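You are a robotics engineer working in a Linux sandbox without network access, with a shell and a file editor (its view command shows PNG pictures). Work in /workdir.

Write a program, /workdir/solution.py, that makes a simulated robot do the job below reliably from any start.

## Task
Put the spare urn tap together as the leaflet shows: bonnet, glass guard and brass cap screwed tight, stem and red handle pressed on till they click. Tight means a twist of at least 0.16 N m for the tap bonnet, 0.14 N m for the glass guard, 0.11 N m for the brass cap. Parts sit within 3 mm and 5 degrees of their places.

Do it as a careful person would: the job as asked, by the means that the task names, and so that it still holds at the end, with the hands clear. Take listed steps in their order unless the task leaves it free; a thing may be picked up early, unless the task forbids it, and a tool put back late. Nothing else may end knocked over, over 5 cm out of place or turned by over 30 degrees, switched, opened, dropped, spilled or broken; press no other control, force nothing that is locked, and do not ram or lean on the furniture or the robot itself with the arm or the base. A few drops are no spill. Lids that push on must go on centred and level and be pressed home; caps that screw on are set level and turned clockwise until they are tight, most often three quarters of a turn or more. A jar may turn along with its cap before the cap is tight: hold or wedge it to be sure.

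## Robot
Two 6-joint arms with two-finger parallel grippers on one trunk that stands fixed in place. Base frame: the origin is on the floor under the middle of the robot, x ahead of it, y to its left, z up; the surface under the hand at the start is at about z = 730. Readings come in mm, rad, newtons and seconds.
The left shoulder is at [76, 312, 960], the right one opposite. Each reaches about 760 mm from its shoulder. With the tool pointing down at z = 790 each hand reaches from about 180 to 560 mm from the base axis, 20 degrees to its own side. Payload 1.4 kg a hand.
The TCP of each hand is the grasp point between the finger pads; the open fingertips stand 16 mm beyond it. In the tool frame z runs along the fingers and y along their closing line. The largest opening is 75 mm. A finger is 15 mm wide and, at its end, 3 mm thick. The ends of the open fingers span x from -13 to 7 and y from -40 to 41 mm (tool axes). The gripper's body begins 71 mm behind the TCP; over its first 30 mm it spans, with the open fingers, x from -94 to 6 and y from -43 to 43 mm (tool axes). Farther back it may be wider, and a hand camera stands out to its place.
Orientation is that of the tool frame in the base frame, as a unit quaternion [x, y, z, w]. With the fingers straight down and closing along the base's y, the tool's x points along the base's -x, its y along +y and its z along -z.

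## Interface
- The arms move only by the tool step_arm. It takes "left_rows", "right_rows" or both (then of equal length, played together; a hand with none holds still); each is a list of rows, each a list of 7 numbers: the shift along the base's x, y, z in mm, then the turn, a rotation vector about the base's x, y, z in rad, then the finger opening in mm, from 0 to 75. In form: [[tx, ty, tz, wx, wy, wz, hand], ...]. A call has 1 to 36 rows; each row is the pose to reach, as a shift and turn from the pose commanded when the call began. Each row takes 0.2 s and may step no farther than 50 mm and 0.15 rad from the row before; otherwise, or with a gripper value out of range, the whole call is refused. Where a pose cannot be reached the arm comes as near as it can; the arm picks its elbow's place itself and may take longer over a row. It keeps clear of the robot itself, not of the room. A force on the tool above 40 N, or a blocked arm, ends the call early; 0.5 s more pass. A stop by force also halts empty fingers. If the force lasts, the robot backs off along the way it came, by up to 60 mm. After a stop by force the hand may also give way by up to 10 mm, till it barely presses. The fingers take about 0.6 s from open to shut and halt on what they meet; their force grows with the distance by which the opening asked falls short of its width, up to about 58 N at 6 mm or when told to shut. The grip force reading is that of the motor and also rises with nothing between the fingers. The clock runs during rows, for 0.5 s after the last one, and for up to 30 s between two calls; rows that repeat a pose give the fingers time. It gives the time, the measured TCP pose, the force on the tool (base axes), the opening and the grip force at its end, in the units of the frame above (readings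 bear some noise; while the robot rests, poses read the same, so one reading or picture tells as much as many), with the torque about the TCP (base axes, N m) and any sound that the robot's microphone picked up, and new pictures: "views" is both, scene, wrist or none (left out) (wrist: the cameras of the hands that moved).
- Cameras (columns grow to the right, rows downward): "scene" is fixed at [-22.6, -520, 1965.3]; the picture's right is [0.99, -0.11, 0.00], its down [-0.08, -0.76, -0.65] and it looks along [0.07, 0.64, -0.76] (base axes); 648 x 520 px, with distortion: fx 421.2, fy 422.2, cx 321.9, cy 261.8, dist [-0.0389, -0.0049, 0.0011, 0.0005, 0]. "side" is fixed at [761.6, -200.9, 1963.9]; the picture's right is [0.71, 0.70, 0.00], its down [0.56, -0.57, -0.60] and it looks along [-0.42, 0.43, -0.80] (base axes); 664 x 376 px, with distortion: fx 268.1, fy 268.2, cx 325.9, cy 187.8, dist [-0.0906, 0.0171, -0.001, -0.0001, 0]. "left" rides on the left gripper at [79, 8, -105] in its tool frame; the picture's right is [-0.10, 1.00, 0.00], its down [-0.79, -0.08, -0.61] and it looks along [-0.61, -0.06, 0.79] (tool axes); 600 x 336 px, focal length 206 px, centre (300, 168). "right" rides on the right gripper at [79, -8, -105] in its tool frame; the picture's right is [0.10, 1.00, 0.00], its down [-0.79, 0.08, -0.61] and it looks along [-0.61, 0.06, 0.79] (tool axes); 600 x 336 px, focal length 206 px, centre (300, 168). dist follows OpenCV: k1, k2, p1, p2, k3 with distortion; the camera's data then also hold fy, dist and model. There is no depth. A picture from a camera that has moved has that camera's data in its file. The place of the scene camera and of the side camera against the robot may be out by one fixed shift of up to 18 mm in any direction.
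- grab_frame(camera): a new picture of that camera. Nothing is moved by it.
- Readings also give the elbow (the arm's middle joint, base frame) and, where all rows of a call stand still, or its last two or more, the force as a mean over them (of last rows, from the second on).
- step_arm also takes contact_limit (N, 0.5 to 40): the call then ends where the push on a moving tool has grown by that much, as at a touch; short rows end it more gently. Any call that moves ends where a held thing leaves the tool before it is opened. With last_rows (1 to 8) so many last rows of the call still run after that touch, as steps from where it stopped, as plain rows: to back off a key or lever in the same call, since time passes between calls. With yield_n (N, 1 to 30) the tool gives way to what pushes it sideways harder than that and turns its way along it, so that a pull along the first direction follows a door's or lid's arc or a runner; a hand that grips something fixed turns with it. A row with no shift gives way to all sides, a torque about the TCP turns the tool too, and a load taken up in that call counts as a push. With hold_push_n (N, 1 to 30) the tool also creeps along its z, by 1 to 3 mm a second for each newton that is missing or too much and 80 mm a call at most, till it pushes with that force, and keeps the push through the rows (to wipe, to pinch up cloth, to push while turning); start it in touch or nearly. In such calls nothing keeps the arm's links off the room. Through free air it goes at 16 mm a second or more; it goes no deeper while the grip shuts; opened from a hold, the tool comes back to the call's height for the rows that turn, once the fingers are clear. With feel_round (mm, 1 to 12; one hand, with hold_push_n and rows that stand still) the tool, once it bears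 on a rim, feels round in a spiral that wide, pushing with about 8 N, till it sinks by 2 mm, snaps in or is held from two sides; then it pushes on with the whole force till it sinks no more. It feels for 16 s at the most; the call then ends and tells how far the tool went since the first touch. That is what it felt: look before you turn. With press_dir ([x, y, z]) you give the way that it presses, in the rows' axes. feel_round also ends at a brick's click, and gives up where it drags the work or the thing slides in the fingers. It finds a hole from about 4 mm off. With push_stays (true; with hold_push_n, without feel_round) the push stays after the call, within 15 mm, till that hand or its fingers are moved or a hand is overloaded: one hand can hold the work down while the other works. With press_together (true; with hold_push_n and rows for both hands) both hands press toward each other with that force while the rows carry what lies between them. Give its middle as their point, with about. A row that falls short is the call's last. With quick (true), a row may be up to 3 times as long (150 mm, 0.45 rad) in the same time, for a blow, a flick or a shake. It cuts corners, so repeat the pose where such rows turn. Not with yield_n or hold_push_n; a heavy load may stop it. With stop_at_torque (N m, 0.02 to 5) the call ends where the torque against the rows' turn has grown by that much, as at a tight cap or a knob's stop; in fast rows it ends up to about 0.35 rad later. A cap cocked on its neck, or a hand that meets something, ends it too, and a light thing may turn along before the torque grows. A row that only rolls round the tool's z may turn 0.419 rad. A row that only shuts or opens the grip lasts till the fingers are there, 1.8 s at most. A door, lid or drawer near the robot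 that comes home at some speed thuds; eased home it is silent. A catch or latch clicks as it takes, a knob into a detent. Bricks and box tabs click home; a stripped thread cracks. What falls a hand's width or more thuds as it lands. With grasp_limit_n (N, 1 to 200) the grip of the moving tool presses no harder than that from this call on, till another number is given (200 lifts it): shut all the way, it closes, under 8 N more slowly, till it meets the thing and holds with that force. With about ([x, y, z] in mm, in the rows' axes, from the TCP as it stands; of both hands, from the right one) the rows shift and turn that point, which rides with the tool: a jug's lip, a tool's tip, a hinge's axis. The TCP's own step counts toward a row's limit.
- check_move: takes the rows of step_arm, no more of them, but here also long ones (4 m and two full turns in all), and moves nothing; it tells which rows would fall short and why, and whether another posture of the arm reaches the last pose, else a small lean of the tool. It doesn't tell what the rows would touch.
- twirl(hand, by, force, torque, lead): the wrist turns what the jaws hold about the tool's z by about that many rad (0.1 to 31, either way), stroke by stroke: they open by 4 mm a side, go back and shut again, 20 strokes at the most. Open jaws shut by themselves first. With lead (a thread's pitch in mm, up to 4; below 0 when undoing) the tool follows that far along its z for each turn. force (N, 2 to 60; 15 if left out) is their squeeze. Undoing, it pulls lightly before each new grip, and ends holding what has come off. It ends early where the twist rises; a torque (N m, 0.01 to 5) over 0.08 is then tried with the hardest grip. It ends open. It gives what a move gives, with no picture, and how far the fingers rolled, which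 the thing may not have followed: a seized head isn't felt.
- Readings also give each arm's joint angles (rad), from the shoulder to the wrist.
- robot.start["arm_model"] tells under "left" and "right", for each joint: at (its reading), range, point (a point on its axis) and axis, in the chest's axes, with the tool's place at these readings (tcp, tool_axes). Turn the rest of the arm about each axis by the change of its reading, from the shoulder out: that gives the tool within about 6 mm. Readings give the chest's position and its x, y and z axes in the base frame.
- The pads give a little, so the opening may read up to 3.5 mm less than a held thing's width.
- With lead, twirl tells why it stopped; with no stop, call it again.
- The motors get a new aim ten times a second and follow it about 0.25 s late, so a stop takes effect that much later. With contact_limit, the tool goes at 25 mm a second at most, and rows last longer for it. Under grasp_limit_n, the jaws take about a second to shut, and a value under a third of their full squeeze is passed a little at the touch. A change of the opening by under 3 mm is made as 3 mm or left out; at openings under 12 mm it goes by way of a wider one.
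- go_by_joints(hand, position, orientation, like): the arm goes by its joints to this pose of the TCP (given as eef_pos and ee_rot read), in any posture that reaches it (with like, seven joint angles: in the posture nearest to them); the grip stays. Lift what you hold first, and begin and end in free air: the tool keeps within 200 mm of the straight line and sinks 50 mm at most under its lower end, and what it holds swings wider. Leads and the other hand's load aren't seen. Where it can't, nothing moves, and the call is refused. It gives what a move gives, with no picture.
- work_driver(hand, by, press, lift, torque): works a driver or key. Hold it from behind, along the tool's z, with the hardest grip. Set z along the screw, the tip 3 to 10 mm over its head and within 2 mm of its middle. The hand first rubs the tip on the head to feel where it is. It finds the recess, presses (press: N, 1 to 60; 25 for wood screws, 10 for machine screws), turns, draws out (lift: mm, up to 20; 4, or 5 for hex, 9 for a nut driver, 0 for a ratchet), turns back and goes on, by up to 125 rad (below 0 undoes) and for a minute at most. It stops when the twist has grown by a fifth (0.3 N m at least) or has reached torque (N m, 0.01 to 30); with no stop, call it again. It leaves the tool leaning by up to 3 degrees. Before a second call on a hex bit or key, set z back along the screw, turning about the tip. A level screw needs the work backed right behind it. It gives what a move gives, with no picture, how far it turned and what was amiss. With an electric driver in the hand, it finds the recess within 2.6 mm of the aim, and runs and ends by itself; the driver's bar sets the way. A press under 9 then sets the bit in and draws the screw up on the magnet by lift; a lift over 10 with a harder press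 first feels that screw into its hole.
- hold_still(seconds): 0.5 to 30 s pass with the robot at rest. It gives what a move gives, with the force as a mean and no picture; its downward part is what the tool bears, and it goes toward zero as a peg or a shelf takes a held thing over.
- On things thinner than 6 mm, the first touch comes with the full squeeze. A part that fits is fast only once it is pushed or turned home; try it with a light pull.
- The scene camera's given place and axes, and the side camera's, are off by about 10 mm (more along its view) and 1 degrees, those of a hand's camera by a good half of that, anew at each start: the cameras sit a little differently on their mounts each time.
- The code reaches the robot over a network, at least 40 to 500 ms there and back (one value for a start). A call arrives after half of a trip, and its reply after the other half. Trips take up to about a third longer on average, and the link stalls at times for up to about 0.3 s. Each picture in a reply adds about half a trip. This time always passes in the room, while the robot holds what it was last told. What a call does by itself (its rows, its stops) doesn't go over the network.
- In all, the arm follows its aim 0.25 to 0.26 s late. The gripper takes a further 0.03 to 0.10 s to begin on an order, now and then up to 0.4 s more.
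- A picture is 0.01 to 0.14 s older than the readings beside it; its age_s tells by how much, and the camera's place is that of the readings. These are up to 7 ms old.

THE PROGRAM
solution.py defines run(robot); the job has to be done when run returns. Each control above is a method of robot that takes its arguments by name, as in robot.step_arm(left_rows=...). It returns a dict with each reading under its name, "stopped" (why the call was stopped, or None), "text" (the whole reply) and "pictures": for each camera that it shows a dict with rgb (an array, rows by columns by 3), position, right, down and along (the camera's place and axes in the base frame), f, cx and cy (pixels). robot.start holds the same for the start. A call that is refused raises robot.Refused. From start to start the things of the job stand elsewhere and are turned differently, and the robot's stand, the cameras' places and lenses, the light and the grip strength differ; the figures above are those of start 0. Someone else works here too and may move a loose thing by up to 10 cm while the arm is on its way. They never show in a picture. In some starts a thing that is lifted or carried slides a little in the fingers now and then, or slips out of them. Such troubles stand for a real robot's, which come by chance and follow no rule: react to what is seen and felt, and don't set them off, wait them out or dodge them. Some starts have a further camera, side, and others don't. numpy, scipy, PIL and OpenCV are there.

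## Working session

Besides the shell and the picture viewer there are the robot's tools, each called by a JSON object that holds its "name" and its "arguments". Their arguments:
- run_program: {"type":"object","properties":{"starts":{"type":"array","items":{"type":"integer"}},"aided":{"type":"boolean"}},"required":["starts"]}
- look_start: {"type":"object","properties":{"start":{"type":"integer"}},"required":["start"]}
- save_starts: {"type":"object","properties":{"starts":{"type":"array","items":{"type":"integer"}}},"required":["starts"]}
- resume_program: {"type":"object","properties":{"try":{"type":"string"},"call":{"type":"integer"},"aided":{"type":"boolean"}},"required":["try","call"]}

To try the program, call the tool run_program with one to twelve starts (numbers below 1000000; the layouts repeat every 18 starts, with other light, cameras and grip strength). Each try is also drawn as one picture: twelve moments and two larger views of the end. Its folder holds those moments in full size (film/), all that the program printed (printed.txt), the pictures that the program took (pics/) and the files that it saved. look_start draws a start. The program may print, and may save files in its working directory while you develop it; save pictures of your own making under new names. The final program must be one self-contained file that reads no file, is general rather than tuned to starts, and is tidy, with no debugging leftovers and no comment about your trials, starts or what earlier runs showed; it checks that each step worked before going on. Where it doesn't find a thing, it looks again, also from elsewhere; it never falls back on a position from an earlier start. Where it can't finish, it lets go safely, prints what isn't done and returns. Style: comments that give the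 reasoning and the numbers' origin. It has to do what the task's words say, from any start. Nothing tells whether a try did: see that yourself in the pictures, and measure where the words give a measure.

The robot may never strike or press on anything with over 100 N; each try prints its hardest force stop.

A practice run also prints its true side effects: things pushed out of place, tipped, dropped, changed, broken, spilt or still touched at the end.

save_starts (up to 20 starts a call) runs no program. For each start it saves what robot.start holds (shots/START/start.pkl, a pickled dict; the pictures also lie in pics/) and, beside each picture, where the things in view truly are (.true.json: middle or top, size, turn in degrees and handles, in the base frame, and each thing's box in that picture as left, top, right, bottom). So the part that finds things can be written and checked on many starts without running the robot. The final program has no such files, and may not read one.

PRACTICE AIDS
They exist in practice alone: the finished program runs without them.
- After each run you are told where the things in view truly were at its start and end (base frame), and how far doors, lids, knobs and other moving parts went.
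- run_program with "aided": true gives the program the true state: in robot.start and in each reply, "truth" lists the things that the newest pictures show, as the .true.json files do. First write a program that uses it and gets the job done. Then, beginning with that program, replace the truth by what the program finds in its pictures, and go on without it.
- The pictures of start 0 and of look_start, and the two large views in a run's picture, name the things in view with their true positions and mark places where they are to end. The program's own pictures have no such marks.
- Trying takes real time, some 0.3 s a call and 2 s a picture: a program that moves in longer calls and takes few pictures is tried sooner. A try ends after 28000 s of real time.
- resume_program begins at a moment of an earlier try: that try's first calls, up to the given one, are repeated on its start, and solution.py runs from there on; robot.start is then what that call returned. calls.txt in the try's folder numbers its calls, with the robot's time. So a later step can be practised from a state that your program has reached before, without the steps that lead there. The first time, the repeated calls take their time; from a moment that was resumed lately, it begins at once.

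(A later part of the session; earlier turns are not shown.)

```bash
cd /workdir; cat src/g_bench.py; cat src/i_find.py
```

```text
# ----------------------------------------------------------------------------------------------
# The bench: looking, and finding things
# ----------------------------------------------------------------------------------------------
def on_table(shift, rotation):
    """The doubt of a thing that can only slide and turn on the table."""
    return spread([shift, shift, 0.2], np.array([0.02, 0.02, rotation]))


def spots(views, material, size, level, count, middle, extent):
    """The poses at which a patch of this colour and size, at this height, suits the views."""
    cell = np.clip(min(size) / 6, 2, 4)
    xs, ys = (np.arange(-e, e, cell) + m for m, e in zip(middle, extent))
    grid = np.stack([*np.meshgrid(xs, ys), np.full((len(ys), len(xs)), level)], -1)
    votes, weights = 0, 0.4 if len(views) > 1 else 1e-3
    for view in views:
        coarse = view.open_to(grid[::2, ::2].reshape(-1, 3)).reshape(len(ys[::2]), -1)
        coarse = cv2.erode(coarse.astype(np.uint8), None)
        weight = np.kron(coarse, np.ones((2, 2)))[:len(ys), :len(xs)] * (
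            200 / norm(grid - view.T[:3, 3], axis=2)) ** 2
        votes = votes + weight * (sample(view.likeness(material), view.project(grid)) - 0.2)
        weights = weights + weight
    half = int(np.hypot(*size) / 2 / cell) + 5
    u, v = np.meshgrid(*[np.arange(-half, half + 1) * cell] * 2)
    yaws = np.arange(0, 180, 180 if size[0] == size[1] else 7.5) * DEG
    scores = []
    for yaw in yaws:
        beyond = np.maximum(abs(u * np.cos(yaw) + v * np.sin(yaw)) - size[0] / 2,
                            abs(v * np.cos(yaw) - u * np.sin(yaw)) - size[1] / 2)
        inside, rim = beyond <= 0, (beyond > 2) & (beyond < 10)
        scores.append(cv2.filter2D(votes / weights, -1, inside / inside.sum() - rim / rim.sum() / 2,
                                   borderType=cv2.BORDER_CONSTANT))
    scores, found = np.array(scores), []
    while len(found) < count and scores.max() > 0.1:
        k, row, column = np.unravel_index(scores.argmax(), scores.shape)
        found.append(pose(grid[row, column], turn(yaws[k] * Z)))
        scores[:, norm(grid - grid[row, column], axis=2) < max(0.6 * size[0], 15)] = 0
    return found


class Bench:
    """The robot and all that is on the table."""

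    AREA = (485, 0), (265, 520)  # middle and half size of the table, as far as the hands reach

    def __init__(self, robot):
        self.robot, self.world = robot, World()
        self.stand = Thing(self.world, "stand", STAND)
        self.boards = [Thing(self.world, "board", shape) for shape in BOARDS]
        self.parts = {name: Thing(self.world, name, shape) for name, shape in PARTS.items()}
        self.leaflet = Thing(self.world, "leaflet", LEAFLET)
        self.things = [self.stand, *self.boards, self.leaflet, *self.parts.values()]
        self.arms = [Arm(self, side) for side in ("left", "right")]
        self.probe = Thing(self.world, "probe", None)
        self.cameras = [Thing(self.world, "view", None) for _ in range(16)]
        self.last_view, self.clicked = None, False
        self.misses = 0  # pictures in a row that should show the stand but don't

    def call(self, control, **arguments):
        try:
            reply = getattr(self.robot, control)(**arguments)
        except self.robot.Refused as refusal:
            raise Trouble(f"the robot refused an order ({refusal})") from refusal
        for arm in self.arms:
            arm.note(reply)
        self.clicked |= "snap" in reply["text"].partition("heard:")[2].partition("\n")[0]
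        return reply

    def other(self, arm):
        return self.arms[arm is self.arms[0]]

    def thing(self, name):
        return self.stand if name == "stand" else self.parts[name]

    def obstacles(self, *but):
        return [thing for thing in self.things
                if thing.known and not isinstance(thing.holder, Arm) and thing not in but]

    def snap(self, arm):
        """A new picture. The filter goes on improving the poses of the last sixteen."""
        view = View(self.robot.grab_frame(camera=arm.side)["pictures"][arm.side], arm.camera.T)
        view.camera = self.cameras.pop(0)
        self.cameras.append(view.camera)
        view.camera.mark(arm.camera)
        view.arm = arm
        other = self.other(arm)
        view.hands = [(arm.shape, inv(arm.camera.local)),
                      (bulk(round(other.opening)), inv(view.T) @ other.T)]
        self.last_view = view
        return self.stage(view)

    def stage(self, view):
        """Brings a view's pose and screens up to date with the estimates."""
        view.T = view.camera.T
        view.screens = [(shape, view.T @ T) for shape, T in view.hands] + [
            (thing.shape, thing.T) for thing in self.things if thing.known]
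        return view

    def sight(self, view, thing, least=0.4, starts=(None,)):
        """Learns from a thing's edges in a view, if they are where they can be."""
        depth = carry(inv(self.stage(view).T), thing.place)[2]
        if not thing.known or depth < 40 or not view.within(
                view.project(thing.place), -view.f * thing.shape.radius / depth / 2):
            return Fit(thing.shape, [], thing.T, np.eye(6), reaches=())
        fit = max((self.world.fit(thing, view, start) for start in starts),
                  key=lambda fit: fit.support)
        fit.good = fit.support >= least and fit.seen >= 0.15
        if fit.good:
            self.world.learn(thing, view.camera, fit, thing.holder is view.arm)
        return fit

    def look(self, arm):
        """A picture, with its pose set right by the stand and the boards in it."""
        view = self.snap(arm)
        for thing in sorted([self.stand, *self.boards], key=lambda t: norm(t.place - arm.place)):
            fit = self.sight(view, thing)
            # In its right place, a fixture has a support of 0.4 or more.
            missed = fit.seen > 0.25 and fit.support < 0.25 and not self.find_fixture(
                view, thing, thing.place[:2], (130, 130))
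            if thing is self.stand and (missed or fit.seen > 0.25):
                self.misses = missed * (self.misses + 1)
        return self.stage(view)

    def calibrate(self, arm):
        """Finds the camera's seat on the hand from the outline of the fingers."""
        view = self.snap(arm)
        fingers = Thing(self.world, "fingers", Shape(finger_solids(arm.opening)))
        fingers.put(arm.T, spread(0.1, 0.02), arm)
        doubt = self.world.doubt(fingers, arm.camera)
        fits = []
        for depth in (-10, 0, 10):  # the seat is least sure along the line of sight
            start = shifted(arm.T, view.T[:3, 2] * depth)
            view.screens = [(Shape([PALM]), start)]
            fits.append(Fit(fingers.shape, [view], arm.T, doubt, start,
                            (20, 14, 10, 7, 5, 3.1, 3.1, 3.1)))
        fit = max(fits, key=lambda f: f.support)
        if fit.support > 0.4:
            self.world.learn(fingers, arm.camera, fit)

    def viewpoint(self, arm, point, distance, azimuth, tilt, roll=0.0, off=18 * DEG, aside=0.0):
        """The tool's pose for seeing a point just beyond the fingertips, which are 33 degrees
        off the tool's z as seen from the camera."""
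        R = facing(azimuth, tilt, roll)
        sight = turn(-off * Y) @ [0, np.sin(aside), np.cos(aside)]
        return pose(point - R @ (distance * sight + arm.camera.local[:3, 3]), R)

    def vantages(self, arm, points, merit, ignored):
        """The tool's poses from which its camera sees these points, best first; merit rates the
        lines of sight."""
        middle, other, things = points.mean(0), self.other(arm), self.obstacles()
        bodies = other.body(other.T)
        tools = np.array([
            self.viewpoint(arm, middle, distance, arm.azimuth(middle) + azimuth * DEG, tilt * DEG,
                           aside=aside * DEG) for distance, azimuth, tilt, aside in
            product((150, 180, 220, 280), range(-75, 76, 15), range(-15, 70, 12), (-35, 0, 35))])
        sights = middle - (tools @ arm.camera.local)[:, :3, 3]
        scores = merit(sights / norm(sights, axis=1)[:, None]) / norm(sights, axis=1)
        scores *= ramp(arm.chain.room(arm.chain.solve(tools)), 0.1, 0.3)
        probe, checked = copy(self.last_view), set()
        while scores.max() > 0:
            k = scores.argmax()
            T = tools[k]
            if k in checked:
                scores[k] = 0
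                yield T
            elif arm.apart(T, bodies) < 30 or arm.clearance(T, arm.opening, things) < 20:
                scores[k] = 0
            else:
                probe.T = T @ arm.camera.local
                probe.screens = [(arm.shape, T), (bulk(round(other.opening)), other.T)] + [
                    (thing.shape, thing.T) for thing in things if thing not in ignored]
                scores[k] *= probe.open_to(points).mean() ** 2
                checked.add(k)

    def find_fixture(self, view, thing, middle, extent):
        """Seeks the stand or a board near its last place and by its plate's colour, and learns
        from the best fit. Returns whether it was found."""
        material, corners = thing.shape.solids[0]
        size, top = np.ptp(corners, axis=0)[:2], corners[:, 2].max()
        # The stand may face any way; the boards lie with their pegs as seen from the robot.
        guesses = [thing.T] * thing.known + [
            pose([*spot[:2, 3], TABLE], turn((wrap(heading(spot[:3, 0]), np.pi) + more) * Z))
            for spot in spots([view], material, size, TABLE + top, 1, middle, extent)
            for more in np.arange(4 if thing is self.stand else 1) * np.pi / 2]
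        best, least = None, 0.45
        for guess in guesses:
            self.probe.put(guess, on_table(0, 0))
            lean = self.world.doubt(self.probe, view.camera) * np.c_[[0, 0, 1, 1, 1, 0]]
            fit = Fit(thing.shape, [view], guess, np.c_[on_table(8, 4), lean],
                      reaches=(17, 12, 9, 7, 5, 4, 3, 2, 1.5, 1.5))
            if fit.support > least and fit.seen > 0.3:
                best, least = fit, fit.support
        if best is not None:
            thing.put(pose([*best.T[:2, 3], TABLE], turn(heading(best.T[:3, 0]) * Z)),
                      on_table(40, 10))
            self.world.learn(thing, view.camera, best)
            self.stage(view)
        return best is not None

    def find_leaflet(self, views):
        """The leaflet's drawings could be taken for parts, so it has to be known. It stands at the
        back, and its foot shows as white paper over a dark line."""
        xs, ys = np.arange(600, 860, 1.5), np.arange(-150, 750, 6.0)
        grid, votes, weights = box(xs, ys, (TABLE,)), 0, 0.5
        for view in map(self.stage, views):
            paper, line = (sample(view.tones[0], view.project(grid + shift)[:, None])[:, 0]
                           for shift in ((2, 0, 4), (-1, 0, 0)))
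            shown = view.open_to(grid)
            votes, weights = votes + shown * (ramp(paper - line, 0, 0.2) - 0.2), weights + shown
        votes = (votes / weights).reshape(len(xs), -1).astype(np.float32)
        columns, rows = np.meshgrid(np.arange(len(ys)), np.arange(len(xs)))
        best = 0.25  # the foot scores about 0.6
        for slope in np.arange(-0.5, 0.5, 0.006):
            lines = sample(votes, np.dstack([columns, rows - slope * (ys - ys.mean()) / 1.5]))
            scores = cv2.blur(lines, (round(420 / 6 / np.hypot(1, slope)), 1))
            if scores.max() > best:
                best, (row, column) = scores.max(), np.unravel_index(scores.argmax(), scores.shape)
                foot = xs[row] - slope * (ys[column] - ys.mean()), ys[column], TABLE
                self.leaflet.put(pose(foot, turn(np.arctan(slope) * Z)), on_table(3, 1))

    def mind_stand(self):
        if self.misses > 1:
            raise Trouble("the stand is not where it was")

    def ground(self, point):
        """The height of what a part at this point would rest on."""
        for fixture in [self.stand, *self.boards]:
            corners = fixture.shape.solids[0][1]
            if fixture.known and (abs(carry(inv(fixture.T), point)) < corners.max(0))[:2].all():
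                return TABLE + corners[:, 2].max() + 0.2
        return TABLE

    def lose(self, part):
        """Gives up what is known of a part, but that it may have fallen from there."""
        part.leads.append(np.r_[part.place[:2], self.ground(part.place) + 10])
        part.local, part.holder, part.known = part.T, None, False

    def guesses(self, part, views, middle, extent, count):
        """Poses in which a part may stand or lie, going by the colours in some views."""
        shape, material = part.shape, part.shape.materials[0]
        length, width = np.ptp(shape.corners[:, 2]), np.ptp(shape.corners[:, 0])
        slim = 2 * np.median(norm(shape.skin[:, :2], axis=1))
        squat = bool(length < 2.2 * width)
        ways = []
        for T in spots(views, material, (slim, slim) if squat else (length, slim),
                       TABLE + 6 + width / 2, count, middle, extent):
            yaws = np.arange(0, 360, 30) if squat else np.array([0, 180, -20, 200])
            lying = [T[:3, :3] @ turn(yaw * Z) for yaw in yaws * DEG]
            # The handle lies on its wide face, across which its x runs.
            ways += [(T, R @ turn(np.pi / 2 * Y) @ turn(np.pi / 2 * Z), width) for R in lying]
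        for T in spots(views, material, (slim, slim), TABLE + 6 + length / 2,
                       count if squat else 2, middle, extent):
            leans = [turn(20 * DEG * turn(a * Z) @ X) for a in np.arange(0, 360, 90) * DEG]
            ways += [(T, R, length) for R in [np.eye(3), turn(np.pi * X)] + leans * squat]
        poses = [pose([*T[:2, 3], self.ground(T[:3, 3]) + tall / 2], R) for T, R, tall in ways]
        return [T for T in poses if T[0, 3] < self.AREA[0][0] + self.AREA[1][0] and all(
            thing.shape.distance(carry(inv(thing.T), T[None, :3, 3]))[0] > 0
            for thing in self.obstacles(part))]

    def search(self, part, views, middle=AREA[0], extent=AREA[1], count=3):
        """Fits of a loose part in some views, best first."""
        part.known, was_known = False, part.known
        for view in views:
            self.stage(view)

        def fit(guess, start, fine=True):
            near = sorted((view for view in views if view.open_to(guess[None, :3, 3])[0]),
                          key=lambda view: norm(view.T[:3, 3] - guess[:3, 3]))[:2 + fine]
            reaches = (10,) * bool(part.shape.radius > 25) + (
                (6, 4, 3, 2, 2, 1.5, 1.5) if fine else (7, 5, 3))
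            # A thing's turn about its own axis hardly shows, so that is left as guessed.
            found = Fit(part.shape, near, guess, spread(4, np.array([12, 12, 1]), guess[:3, :3]),
                        start, reaches, 150 if fine else 70, play=1.0)
            found.guess = guess
            return found

        def rests(T):
            corners = carry(T, part.shape.hull)
            return (TABLE - 4 < corners[:, 2].min() < self.ground(T[:3, 3]) + 12
                    and LEAFLET.distance(carry(inv(self.leaflet.T), corners)).min() > 4)

        def best(fits, count):
            kept = []
            for found in sorted(fits, key=lambda found: -found.support):
                if found.seen > 0.4 and rests(found.T) and not any(
                        norm(found.T[:3, 3] - other.T[:3, 3]) < 2
                        and angle(found.T[:3, 2], other.T[:3, 2]) < 10 * DEG for other in kept):
                    kept.append(found)
            return kept[:count]

        guesses = self.guesses(part, views, middle, extent, count) + [part.T] * was_known
        rough = best([fit(guess, guess, fine=False) for guess in guesses], 5)
        # The ends may have been mixed up, or the fit may hang on an edge beside the true one.
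        fits = best([fit(f.guess, f.T) for f in rough]
                    + [fit(f.T @ FLIP, f.T @ FLIP) for f in rough[:2]]
                    + [fit(f.guess, shifted(f.T, up * Z)) for f in rough[:2] for up in (5, -5)], 8)
        fits += [fit(T, shifted(T, along * T[:3, 2])) for f in fits[:1] for T in (f.T, f.T @ FLIP)
                 for along in np.array([-0.12, 0, 0.12]) * part.shape.radius]
        part.known = was_known
        return best(fits, 8)
# ----------------------------------------------------------------------------------------------
# Finding the stand and the parts
# ----------------------------------------------------------------------------------------------
def park(arm):
    if norm(twist_to(arm.T, arm.home)[:3]) > 40:
        arm.travel(arm.home)


def make_room(arm):
    """Sends the other arm home, unless it holds a part."""
    other = arm.bench.other(arm)
    if not other.load:
        try:
            park(other)
        except Blocked:
            park(arm)
            park(other)


def go(arm, T, opening=None):
    make_room(arm)
    arm.travel(T, opening)


def go_to_see(arm, points, merit, ignored):
    """Takes the hand's camera to where it sees these points well; False if it can't."""
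    make_room(arm)
    for T in islice(arm.bench.vantages(arm, points, merit, ignored), 0, 20, 4):
        with suppress(Blocked):
            arm.travel(T)
            return True
    return False


def peek(arm, point, distance, azimuth, tilt):
    """A look at a point, from farther off or leaning more than asked where that is needed."""
    bench = arm.bench
    tools = (bench.viewpoint(arm, np.array(point), distance + back, azimuth * DEG,
                             (tilt + more) * DEG)
             for back in range(0, 100, 15) for more in range(0, 45, 5))
    for T in tools:
        if arm.room(T) > 0.1 and arm.clearance(T, arm.opening, bench.obstacles()) > 25:
            go(arm, T)
            break
    return bench.look(arm)


def survey(bench):
    """Finds the fixtures, and then the parts, in a round of pictures by each hand."""
    for arm in bench.arms:
        arm.play(arm.sweep(arm.aim, arm.home))
        for opening in (75, 20):
            arm.grip(opening)
            bench.calibrate(arm)
        arm.grip(0)
    for arm, board in zip(bench.arms, bench.boards):
        for x, y in ((540, 110), (540, 240), (480, 20), (600, 180)):
            if not (board.known and bench.stand.known):
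                view = peek(arm, (x, arm.sign * y, TABLE), 400, -arm.sign * 15, 15)
                if not board.known:
                    bench.find_fixture(view, board, (480, arm.sign * 220), (230, 280))
                if not bench.stand.known:
                    bench.find_fixture(view, bench.stand, *bench.AREA)
        if not (board.known and bench.stand.known):
            raise Trouble("the stand or a board is not in sight")
        arm.travel(arm.home)
    # The tube stands tall in its cup, and is hard to see from afar.
    bench.parts["tube"].put(bench.boards[1].T @ pose(TUBE_CUP + 45 * Z), spread(1, 2))
    views = sum((tour(arm, board) for arm, board in zip(bench.arms, bench.boards)), [])
    bench.find_leaflet(views[:len(views) // 2])
    # What is easy to tell goes first, so that it isn't taken for something else.
    for name in ("handle", "bush", "cap", "bonnet", "seat", "stem", "guard", "tube", "spring"):
        part = bench.parts[name]
        fits = scan(bench, part, views)
        part.leads = [fit.T[:3, 3] for fit in fits]
        if fits and fits[0].support > 0.3 and not part.known:
            part.put(fits[0].T, spread(2, 5))


def find_stand(bench):
    """Seeks the stand from high up, after it has moved."""
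    for arm in sorted(bench.arms, key=lambda arm: len(arm.load)):
        for distance, azimuth, tilt in ((400, 15, 15), (300, 35, 15)):
            view = peek(arm, bench.stand.place, distance, -arm.sign * azimuth, tilt)
            if not bench.misses or bench.find_fixture(view, bench.stand, *bench.AREA):
                bench.misses = 0
                return
    raise Trouble("the stand is not in sight")


def scan(bench, part, views):
    """Fits of a part anywhere on the table. Much looks like chrome, so more spots are tried."""
    return bench.search(part, views, count=7 if part.shape.materials == ["chrome"] else 3)


def tour(arm, board):
    """Pictures of a board, of the table around it and of the stand's near side."""
    side, stand = arm.sign, arm.bench.stand
    views = [peek(arm, board.place + [x, side * y, 0], 230, side * azimuth, 5 + x / 5)
             for x, y, azimuth in ((60, 50, 20), (-60, 50, 15), (-60, -50, -15), (60, -50, -15),
                                   (0, 0, 0))]
    views.append(peek(arm, stand.place + 20 * Z, 300, -side * 35, 15))
    views.append(peek(arm, stand.place + 40 * Z, 240, -side * 50, 40))
    arm.travel(arm.home)
    return views


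def close_look(bench, part, middle, earlier, axis=None):
    """A picture of a place from near by: on a line of sight well apart from earlier ones, or
    else along an axis. A list of it, which is empty if no hand can get there."""
    reach = min(part.shape.radius, 25)
    points = middle + box((-reach, reach), (-reach, reach), (5,))

    def merit(sights):
        steep = np.exp(-((sights[:, 2] + 0.75) / 0.3) ** 2)  # some 50 degrees down
        apart = np.prod([ramp(1 - sights @ unit(middle - view.T[:3, 3]), -0.02, 0.35)
                         for view in earlier], axis=0)
        return steep * apart if axis is None else (sights @ axis) ** 4 * apart ** 0.3

    for arm in sorted(bench.arms, key=lambda arm: norm(arm.chain.base - middle)):
        if go_to_see(arm, points, merit, [part]):
            return [bench.look(arm)]
    return []


def plainness(part):
    """The share of a part's outline that shows as edges in near views, at the least. Glass and
    mirroring metal show little of theirs, but a spring's is all small streaks."""
    return {"tube": 0.12, "guard": 0.28, "seat": 0.33, "stem": 0.38}.get(part.name, 0.44)


def identify(bench, part, views, middle):
    """Puts the part where near views show it. Returns by how much that pose beats the best one
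    with the ends the other way round, or None if the views don't show the part."""
    fits = bench.search(part, views, middle[:2], (40, 40))
    if not fits or fits[0].support < plainness(part):
        return None
    if part.name in ("spring", "tube"):  # their two ends are alike
        T, lead = fits[0].T @ (FLIP if fits[0].T[2, 2] < 0 else np.eye(4)), np.inf
    else:
        fits = [fit for fit in fits if fit.support > 0.55 * fits[0].support]
        costs = -2 * np.array([fit.support for fit in fits])
        for view in views:
            poses = [fit.poses.get(view, fit.T) for fit in fits]
            costs += misfits(part.shape, poses, view)
            if part.name == "seat":
                costs += [hole_misfit(part.shape, T, view) for T in poses]
        T = fits[np.argmin(costs)].T
        reversed_ = np.array([fit.T[:3, 2] @ T[:3, 2] < 0 for fit in fits])
        lead = costs[reversed_].min(initial=np.inf) - costs.min()
    part.put(T, spread(2, 5))
    for view in views:
        bench.sight(view, part, 0.6 * plainness(part))
    # If the estimate lay inside the table or a board, the fingertips would seem to have no room.
    corners = carry(part.T, part.shape.hull)
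    part.local = shifted(part.T, max(0, min(map(bench.ground, corners)) - corners[:, 2].min()) * Z)
    return lead


def among(place, places):
    return sum(norm(place - other) < 20 for other in places)


def follow(bench, part, leads, shunned=()):
    """Looks closely at one place after another, and around each, till the part is found."""
    tried = []
    while leads and len(tried) < 5:
        middle, views = leads.pop(0), []
        if among(middle, tried) or among(middle, shunned):
            continue
        tried.append(middle)
        for _ in range(2):
            views += close_look(bench, part, middle, views)
        if not views:
            continue
        lead = identify(bench, part, views, middle)
        for _ in range(2):
            if lead is not None and lead < 1:  # too close to call: look at one of its ends
                views += close_look(bench, part, part.place, views, part.T[:3, 2])
                lead = identify(bench, part, views, middle)
        if lead is not None and not among(part.place, shunned):
            return True
        part.known = False
        leads = [fit.T[:3, 3] for fit in bench.search(part, views, middle[:2], (150, 150), 5)[:1]
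                 if fit.support > 0.7 * plainness(part)] + leads
    return False


def locate(bench, part):
    """Makes sure of where a loose part is and which way round; if need be, by a new search of
    each half of the table. What a hand has twice reached for in vain may be something else, so
    it comes last."""
    leads = [part.place] * part.known + part.leads
    last = leads[0][1] if leads else 0
    shunned = [place for place in part.missed if among(place, part.missed) > 1]
    if follow(bench, part, leads, shunned):
        return
    for arm, board in sorted(zip(bench.arms, bench.boards), key=lambda pair: -pair[0].sign * last):
        views = tour(arm, board) + [
            peek(arm, (x, arm.sign * y, TABLE), 250, arm.sign * azimuth, tilt)
            for x, y, azimuth, tilt in ((560, 420, 10, 10), (330, 380, 0, 0), (320, 200, -25, 0),
                                        (340, 20, -50, 0), (630, 60, -25, 25))]
        if follow(bench, part, [fit.T[:3, 3] for fit in scan(bench, part, views)], shunned):
            return
    part.missed.clear()
    if not follow(bench, part, shunned):
        raise Trouble(f"the {part.name} is not in sight")
```

```bash
cd /workdir; diff -ru src_v4 src; cat exp/t_g7.py; cat exp/drop.py; cat src/b_shapes.py
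```

```text
diff -ru src_v4/f_arm.py src/f_arm.py
--- src_v4/f_arm.py	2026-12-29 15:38:45.838000042 +0000
+++ src/f_arm.py	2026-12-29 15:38:45.875329578 +0000
@@ -12,6 +12,10 @@
     """An arm could not get somewhere."""
 
 
+class Stuck(Trouble):
+    """A part can't be fitted in the way that it is held."""
+
+
 class Slipped(Trouble):
     """A part has left the hand."""
 
@@ -132,9 +136,12 @@
     def check_load(self, felt):
         """Notices that a part has slipped out; even the stem keeps the fingers 6 mm apart."""
         for part in self.load:
-            if felt or self.opening < 3:
+            if self.opening < 3:
                 self.bench.lose(part)
                 raise Slipped(f"the {part.name} slipped out of the hand")
+            if felt:  # the robot also stops for a part that only gives way between the fingers
+                self.play([self.aim] * 3)  # time for them to shut, if they are empty
+                raise Stuck(f"the {part.name} has turned in the hand")
 
     def astray(self):
         """Whether the tool is farther from its order than friction leaves it in free air."""
diff -ru src_v4/j_handle.py src/j_handle.py
--- src_v4/j_handle.py	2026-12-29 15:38:45.838664112 +0000
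+++ src/j_handle.py	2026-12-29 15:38:45.875915060 +0000
@@ -100,6 +100,7 @@
     go(arm, shifted(T, 20 * Z))
     inspect(bench, part)
     above = carry(part.T, part.shape.corners)[:, 2].min() - TABLE
-    if not arm.glide(shifted(arm.T, -(above + 1.5) * Z), step=4):
-        arm.relax()
+    with suppress(Stuck):  # the table may turn it in the hand
+        if not arm.glide(shifted(arm.T, -(above + 1.5) * Z), step=4):
+            arm.relax()
     let_go(arm)
diff -ru src_v4/k_fit.py src/k_fit.py
--- src_v4/k_fit.py	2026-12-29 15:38:45.839205835 +0000
+++ src/k_fit.py	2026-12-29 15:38:45.874256453 +0000
@@ -8,10 +8,6 @@
 PITCH, THREAD = 2.0, 6.0  # mm that the threads lead in a turn, and in all
 
 
-class Stuck(Trouble):
-    """A part does not go on in the way that it is held."""
-
-
 def put_on_neck(bench, step, height):
     """Takes the part to be upright on its neck, where only its height is unsure."""
     bench.parts[step.name].put(bench.stand.T @ pose([*step.neck[:2], height]),
diff -ru src_v4/l_finish.py src/l_finish.py
--- src_v4/l_finish.py	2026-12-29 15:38:45.839746996 +0000
+++ src/l_finish.py	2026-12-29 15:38:45.876994959 +0000
@@ -5,18 +5,38 @@
 EARLY = 35  # degrees into a stroke
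 
 
-def gauge(plan, anew=False, strict=1.0):
-    """How far above its home a part on its neck is seen to be; None if it isn't seen there. With
-    anew, the cameras don't look from where they are."""
+def looks_bright(view, part):
+    """Whether a part's near side is bright. An empty neck or the bare stem may show edges like the
+    seat's or the spring's, but has under 0.3 of the table's brightness there; they have 0.5."""
+    radius, _, top = part.shape.corners.max(0)
+    near = radius * unit(carry(inv(part.T), view.T[:3, 3]) * [1, 1, 0])
+    points = carry(part.T, [turn(a * Z) @ near + z * Z
+                            for a, z in product((-0.3, 0, 0.3), np.linspace(-top, top, 24))])
+    points = points[view.open_to(points, part.shape)]
+    return len(points) > 2 and np.median(sample(view.tones[0], view.project(points[None]))) > 0.35
+
+
+def gauge(plan, anew=False):
+    """How much too high the top of a part on its neck is seen to be; None if it isn't seen there.
+    With anew, the cameras don't look from where they are."""
     bench, part, step = plan.bench, plan.part, plan.step
     heights = np.arange(step.home, max(part.place[2] - bench.stand.place[2], step.home) + 4, 4)
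     points = carry(plan.at_height(step.home), lathe([(part.shape.corners[:, 2].max(), 8)], sides=8))
-    least = strict * (0.3 if part.name == "spring" else 0.4)  # an empty neck gives up to 0.15
+    faint = part.name in ("seat", "spring")  # the others have a support of 0.5 or more
+    squat = part.name == "bush"  # it can jam askew, by some 25 degrees
+
+    def high():
+        return carry(part.T, part.shape.corners)[:, 2].max() - points[0, 2]
 
     def seen(arm):
-        doubt = spread([0.3, 0.3, 3 + len(heights)], 1)
+        doubt = spread([0.3, 0.3, 3 + len(heights)], 12 if squat else 1)
         part.put(plan.at_height(heights.mean()), doubt, bench.stand)
-        return bench.sight(bench.look(arm), part, least, map(plan.at_height, heights)).good
+        starts = [*map(plan.at_height, heights)] + squat * [
+            plan.at_height(step.home + 3) @ pose(axes=turn(20 * DEG * spin[:3, 0]))
+            for spin in SPINS[::6]]
+        view = bench.look(arm)
+        return bench.sight(view, part, 0.25 if faint else 0.4, starts).good and high() > -6 and (
+            not faint or looks_bright(view, part))
 
     def merit(sights):
         return np.exp(-((sights[:, 2] + 0.55) / 0.3) ** 2)  # some 35 degrees down
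@@ -25,7 +45,7 @@
     near = [arm for arm in arms if norm(arm.camera.place - part.place) < 240 and not anew]
     if any(map(seen, near)) or any(
             go_to_see(arm, points, merit, bench.parts.values()) and seen(arm) for arm in arms):
-        return part.place[2] - bench.stand.place[2] - step.home
+        return high()
     return None
 
 
exec(open('/workdir/exp/t_g4.py').read().split("if __name__")[0])
S=pickle.load(open('exp/gset.pkl','rb'))
for d,n0,n1 in(('043_start9003',1071,1165),('043_start9013',777,875),('043_start9016',1370,1800)):
    for e in recs(d):
        if n0<e['n']<n1 and 'stand' in e['things'] and e['truth'][NAMES['bush']]['tilt']>15:
            st=e['things']['stand'][0];c=carry(st,[0,19.2,91]);v=View({**e['pic'],'rgb':cv2.imread(e['file'])[...,::-1]},e['T'])
            if norm(c-e['T'][:3,3])<220 and v.within(v.project(c),25) and (c-e['T'][:3,3])@e['T'][:3,2]>40 and sum(o['d']==d and o['state']=='cocked' for o in S)<8:
                S.append(dict(d=d,n=e['n'],name='bush',state='cocked',file=e['file'],pic=e['pic'],T=e['T'],hands=e['hands'],stand=st,on={n:T for n,(T,on) in e['things'].items() if on and n in('handle','bonnet')},truth=e['truth'][NAMES['bush']]))
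D=collections.defaultdict(list)
go_to_see=lambda arm,*a: arm.side=='left'
class P:
    at_height=Plan.at_height
for o in S:
    k=o['name'],o['state']
    if len(D[k])>=70: continue
    b,v=build(o);p=P();p.bench,p.step,p.part=b,STEP[o['name']],b.parts[o['name']];b.look=lambda arm:b.stage(v)
    put_on_neck(b,p.step,p.step.level(0) if o['name']!='guard' else 160);h=gauge(p,anew=True)
    D[k].append(np.nan if h is None else h-(o['truth']['centre'][2]-730-p.step.home)*(k[1]=='on'))
for k in sorted(D):
    a=np.array(D[k]);g=a[~np.isnan(a)]
    print(k,len(a),'seen',len(g),np.percentile(g,[0,5,50,95,100]).round(1) if len(g)>8 else g.round(1))
# practice only: lets go of each part once on its way to its neck
DROPPED=set();RNG=np.random.default_rng()
_approach=Fitting.approach
def _ap(self):
    name,arm=self.step.name,self.arm
    if name not in DROPPED:
        DROPPED.add(name);d=RNG.choice([0,0,0,15,30,50,80])
        make_room(arm);aims=[arm.aim]+arm.free_route(self.above(20),arm.opening)
        aims=sum((line(*p,10,0.14) for p in zip(aims,aims[1:])),[])
        left=np.cumsum([0]+[norm(a[:3,3]-b[:3,3]) for a,b in zip(aims[::-1],aims[-2::-1])])[::-1]
        arm.play([a for a,l in zip(aims,left) if l>=d] or aims[:1])
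        ev('DROP',name,'d',d,'at',carry(inv(self.bench.stand.T),self.part.place).round(0)-[*self.step.neck[:2],0])
        arm.grip(arm.opening+7);arm.play([arm.aim]*3)
        try: arm.grip(0,self.step.squeeze)
        finally:
            self.bench.robot.grab_frame(camera='scene');self.bench.robot.grab_frame(camera=arm.side);ev('fell',tz(name))
    _approach(self)
Fitting.approach=_ap
def main(robot):
    b=Bench(robot);survey(b)
    for side in (STEPS[:5],STEPS[5:]):
        try: job(b,side)
        except Trouble as t: say('EV GAVE UP',t);builtins.print('gave up',t);clear_away(b)
    clear_away(b)
# ----------------------------------------------------------------------------------------------
# The shapes of the gripper and of the things of the job, measured in hand camera pictures
# ----------------------------------------------------------------------------------------------
TABLE = 730.0

# Sections of a finger, tip first: z, front x, back x, and the y beyond half the opening of its
# front inner, front outer and back edge.
FINGER = [(16, 4.4, -5.9, 0.1, 2.7, 0.1), (11, 4.6, -11.4, 0.3, 3.6, 0.0),
          (-11.2, 5.3, -30.6, 0.9, 7.0, 0.8), (-22, 5.6, -40.2, 2.0, 11.1, 1.5),
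          (-40, 6.2, -55.6, 4.0, 18.0, 2.4), (-53.6, 6.7, -78, 5.5, 23.0, 3.8),
          (-62.3, 6.9, -92, 6.0, 23.1, 6.0)]


def finger_solids(opening):
    solids = []
    for side in (1, -1):
        sections = [np.array([(x, side * (opening / 2 + y), z) for x, y in
                              ((front, inner), (front, outer), (back, rear), (back, rear + 1.2))])
                    for z, front, back, inner, outer, rear in FINGER]
        solids += [("finger", np.vstack(pair)) for pair in zip(sections, sections[1:])]
    carriage = box((-10, 6.5), (opening / 2 - 34.5, opening / 2 + 22), (-69.3, -63.6))
    return solids + [("finger", carriage)]


PALM = ("finger", box((-94, 10), (-62, 62), (-101, -69)))


@lru_cache(maxsize=32)
def gripper(opening):
    """What a hand's own camera sees of it."""
    return Shape(finger_solids(opening) + [PALM])


@lru_cache(maxsize=32)
def bulk(opening):
    """All of a hand that could touch something: fingers, body, wrist and camera. What is far
    from the fingertips is some 8 mm oversize, as its place is less sure."""
    return Shape(finger_solids(opening) + [
        ("finger", box((-102, 14), (-52, 52), (-108, -58))),
        ("finger", box((-12, 12), (-opening / 2 - 28, opening / 2 + 28), (-100, -58))),
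        ("finger", lathe([(-215, 44), (-101, 44)], (-44, 0), sides=8)),
        ("finger", box((0, 79), (-14, 14), (-125, -95))),
        ("finger", box((57, 101), (-30, 30), (-130, -92)))])


# The motor that turns the hand sideways stands out from the wrist along its own axis, z.
WRIST_MOTOR = Shape([("finger", lathe([(20, 38), (105, 38)], sides=8))])


def along_y(corners, height):
    return corners[:, [0, 2, 1]] + height * Z


# The stand's origin is on the table under the middle of its plate; its wall is toward +y.
TAP_NECK = np.array([0, -34.9, 87.3])
GLASS_NECK = np.array([0, 19.2, 91.4])
STAND = Shape([
    ("green", box((-69.8, 69.8), (-60.7, 60.7), (0.8, 14.2))),
    ("green", box((-29.4, 29.4), (45.6, 52.6), (13, 78.6))),
    ("brass", along_y(lathe([(38.2, 13.5), (60, 13.5)], sides=16), 57.3)),
    ("chrome", along_y(lathe([(-35, 8.7), (67.1, 8.7)], sides=16), 57.3)),
    ("chrome", lathe([(49.3, 13.6), (76, 13.6)], TAP_NECK)),
    ("chrome", lathe([(75, 12.7), (87.2, 12.7)], TAP_NECK)),
    ("chrome", lathe([(71, 15.2), (81, 15.2)], GLASS_NECK)),
    ("chrome", lathe([(80, 11.4), (91.3, 11.4)], GLASS_NECK))])
BOARD_TOP = 8.0
BOARD = ("blue", box((-99.8, 99.8), (-79.8, 79.8), (0.2, BOARD_TOP - 0.2)))
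TUBE_CUP = np.array([-45, -40, BOARD_TOP])


def peg(x, y, radius, top):
    return "blue", lathe([(BOARD_TOP - 1, radius), (top, radius)], (x, y), sides=12)


BOARDS = [Shape([BOARD, peg(-55, 40, 9, 20), peg(0, -5, 3.7, 14), peg(55, 40, 3.7, 14)]),
          Shape([BOARD, peg(*TUBE_CUP[:2], 10.5, 28)])]
# The leaflet leans back by 20 degrees; its origin is the middle of its foot.
LEAFLET = Shape([("white", np.vstack([box((0, 96), (-215, 215), (0,)),
                                      box((96,), (-215, 215), (265,))]))])


def rounded(x, y, low, high, r):
    ball = [r * unit(np.array(way)) for way in product((-1, 0, 1), repeat=3) if any(way)]
    return (box((r - x, x - r), (r - y, y - r), (low + r, high - r))[:, None] + ball).reshape(-1, 3)


# Each part's origin is at its middle, and its z points up once it is fitted.
PARTS = {
    "seat": Shape([("white", lathe([(-14.1, 6.2), (-9.7, 10.5), (14.1, 10.5)]))], [(14.1, 4.3)]),
    "stem": Shape([("black", lathe([(-28.1, 3.8), (28.1, 3.8)], sides=16)),
                   ("black", lathe([(-10.9, 7.65), (-7.6, 7.65)]))]),
    "spring": Shape([("chrome", lathe([(-7.9, 6.5), (7.9, 6.5)]))]),
    "bonnet": Shape([("black", lathe([(-19.9, 17.6), (-0.5, 17.6), (4.8, 12.8)])),
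                     ("black", lathe([(4, 12.55), (17.7, 11.8), (19.9, 10)]))],
                    [(19.9, 4.5), (-19.9, 13.5)]),
    "handle": Shape([("red", lathe([(-27.9, 7.75), (-11, 7.75)])),
                     ("red", rounded(8.7, 4.8, -11.3, 27.9, 3.5))], [(-27.9, 4.2)]),
    "bush": Shape([("orange", lathe([(-6.8, 9.6), (6.8, 9.8)]))], [(6.8, 7), (-6.8, 3.7)]),
    "tube": Shape([("glass", lathe([(-45, 6.5), (45, 6.5)]))]),
    "guard": Shape([("chrome", lathe([(-48.3, 15.5), (-34.5, 15.5), (-31, 12.5)])),
                    ("chrome", lathe([(-32, 12.5), (38, 12.5), (48.3, 12)]))]),
    "cap": Shape([("brass", lathe([(-8, 15.7), (5.8, 15.7), (8, 14.7)]))], [(-8, 12.5)])}
```

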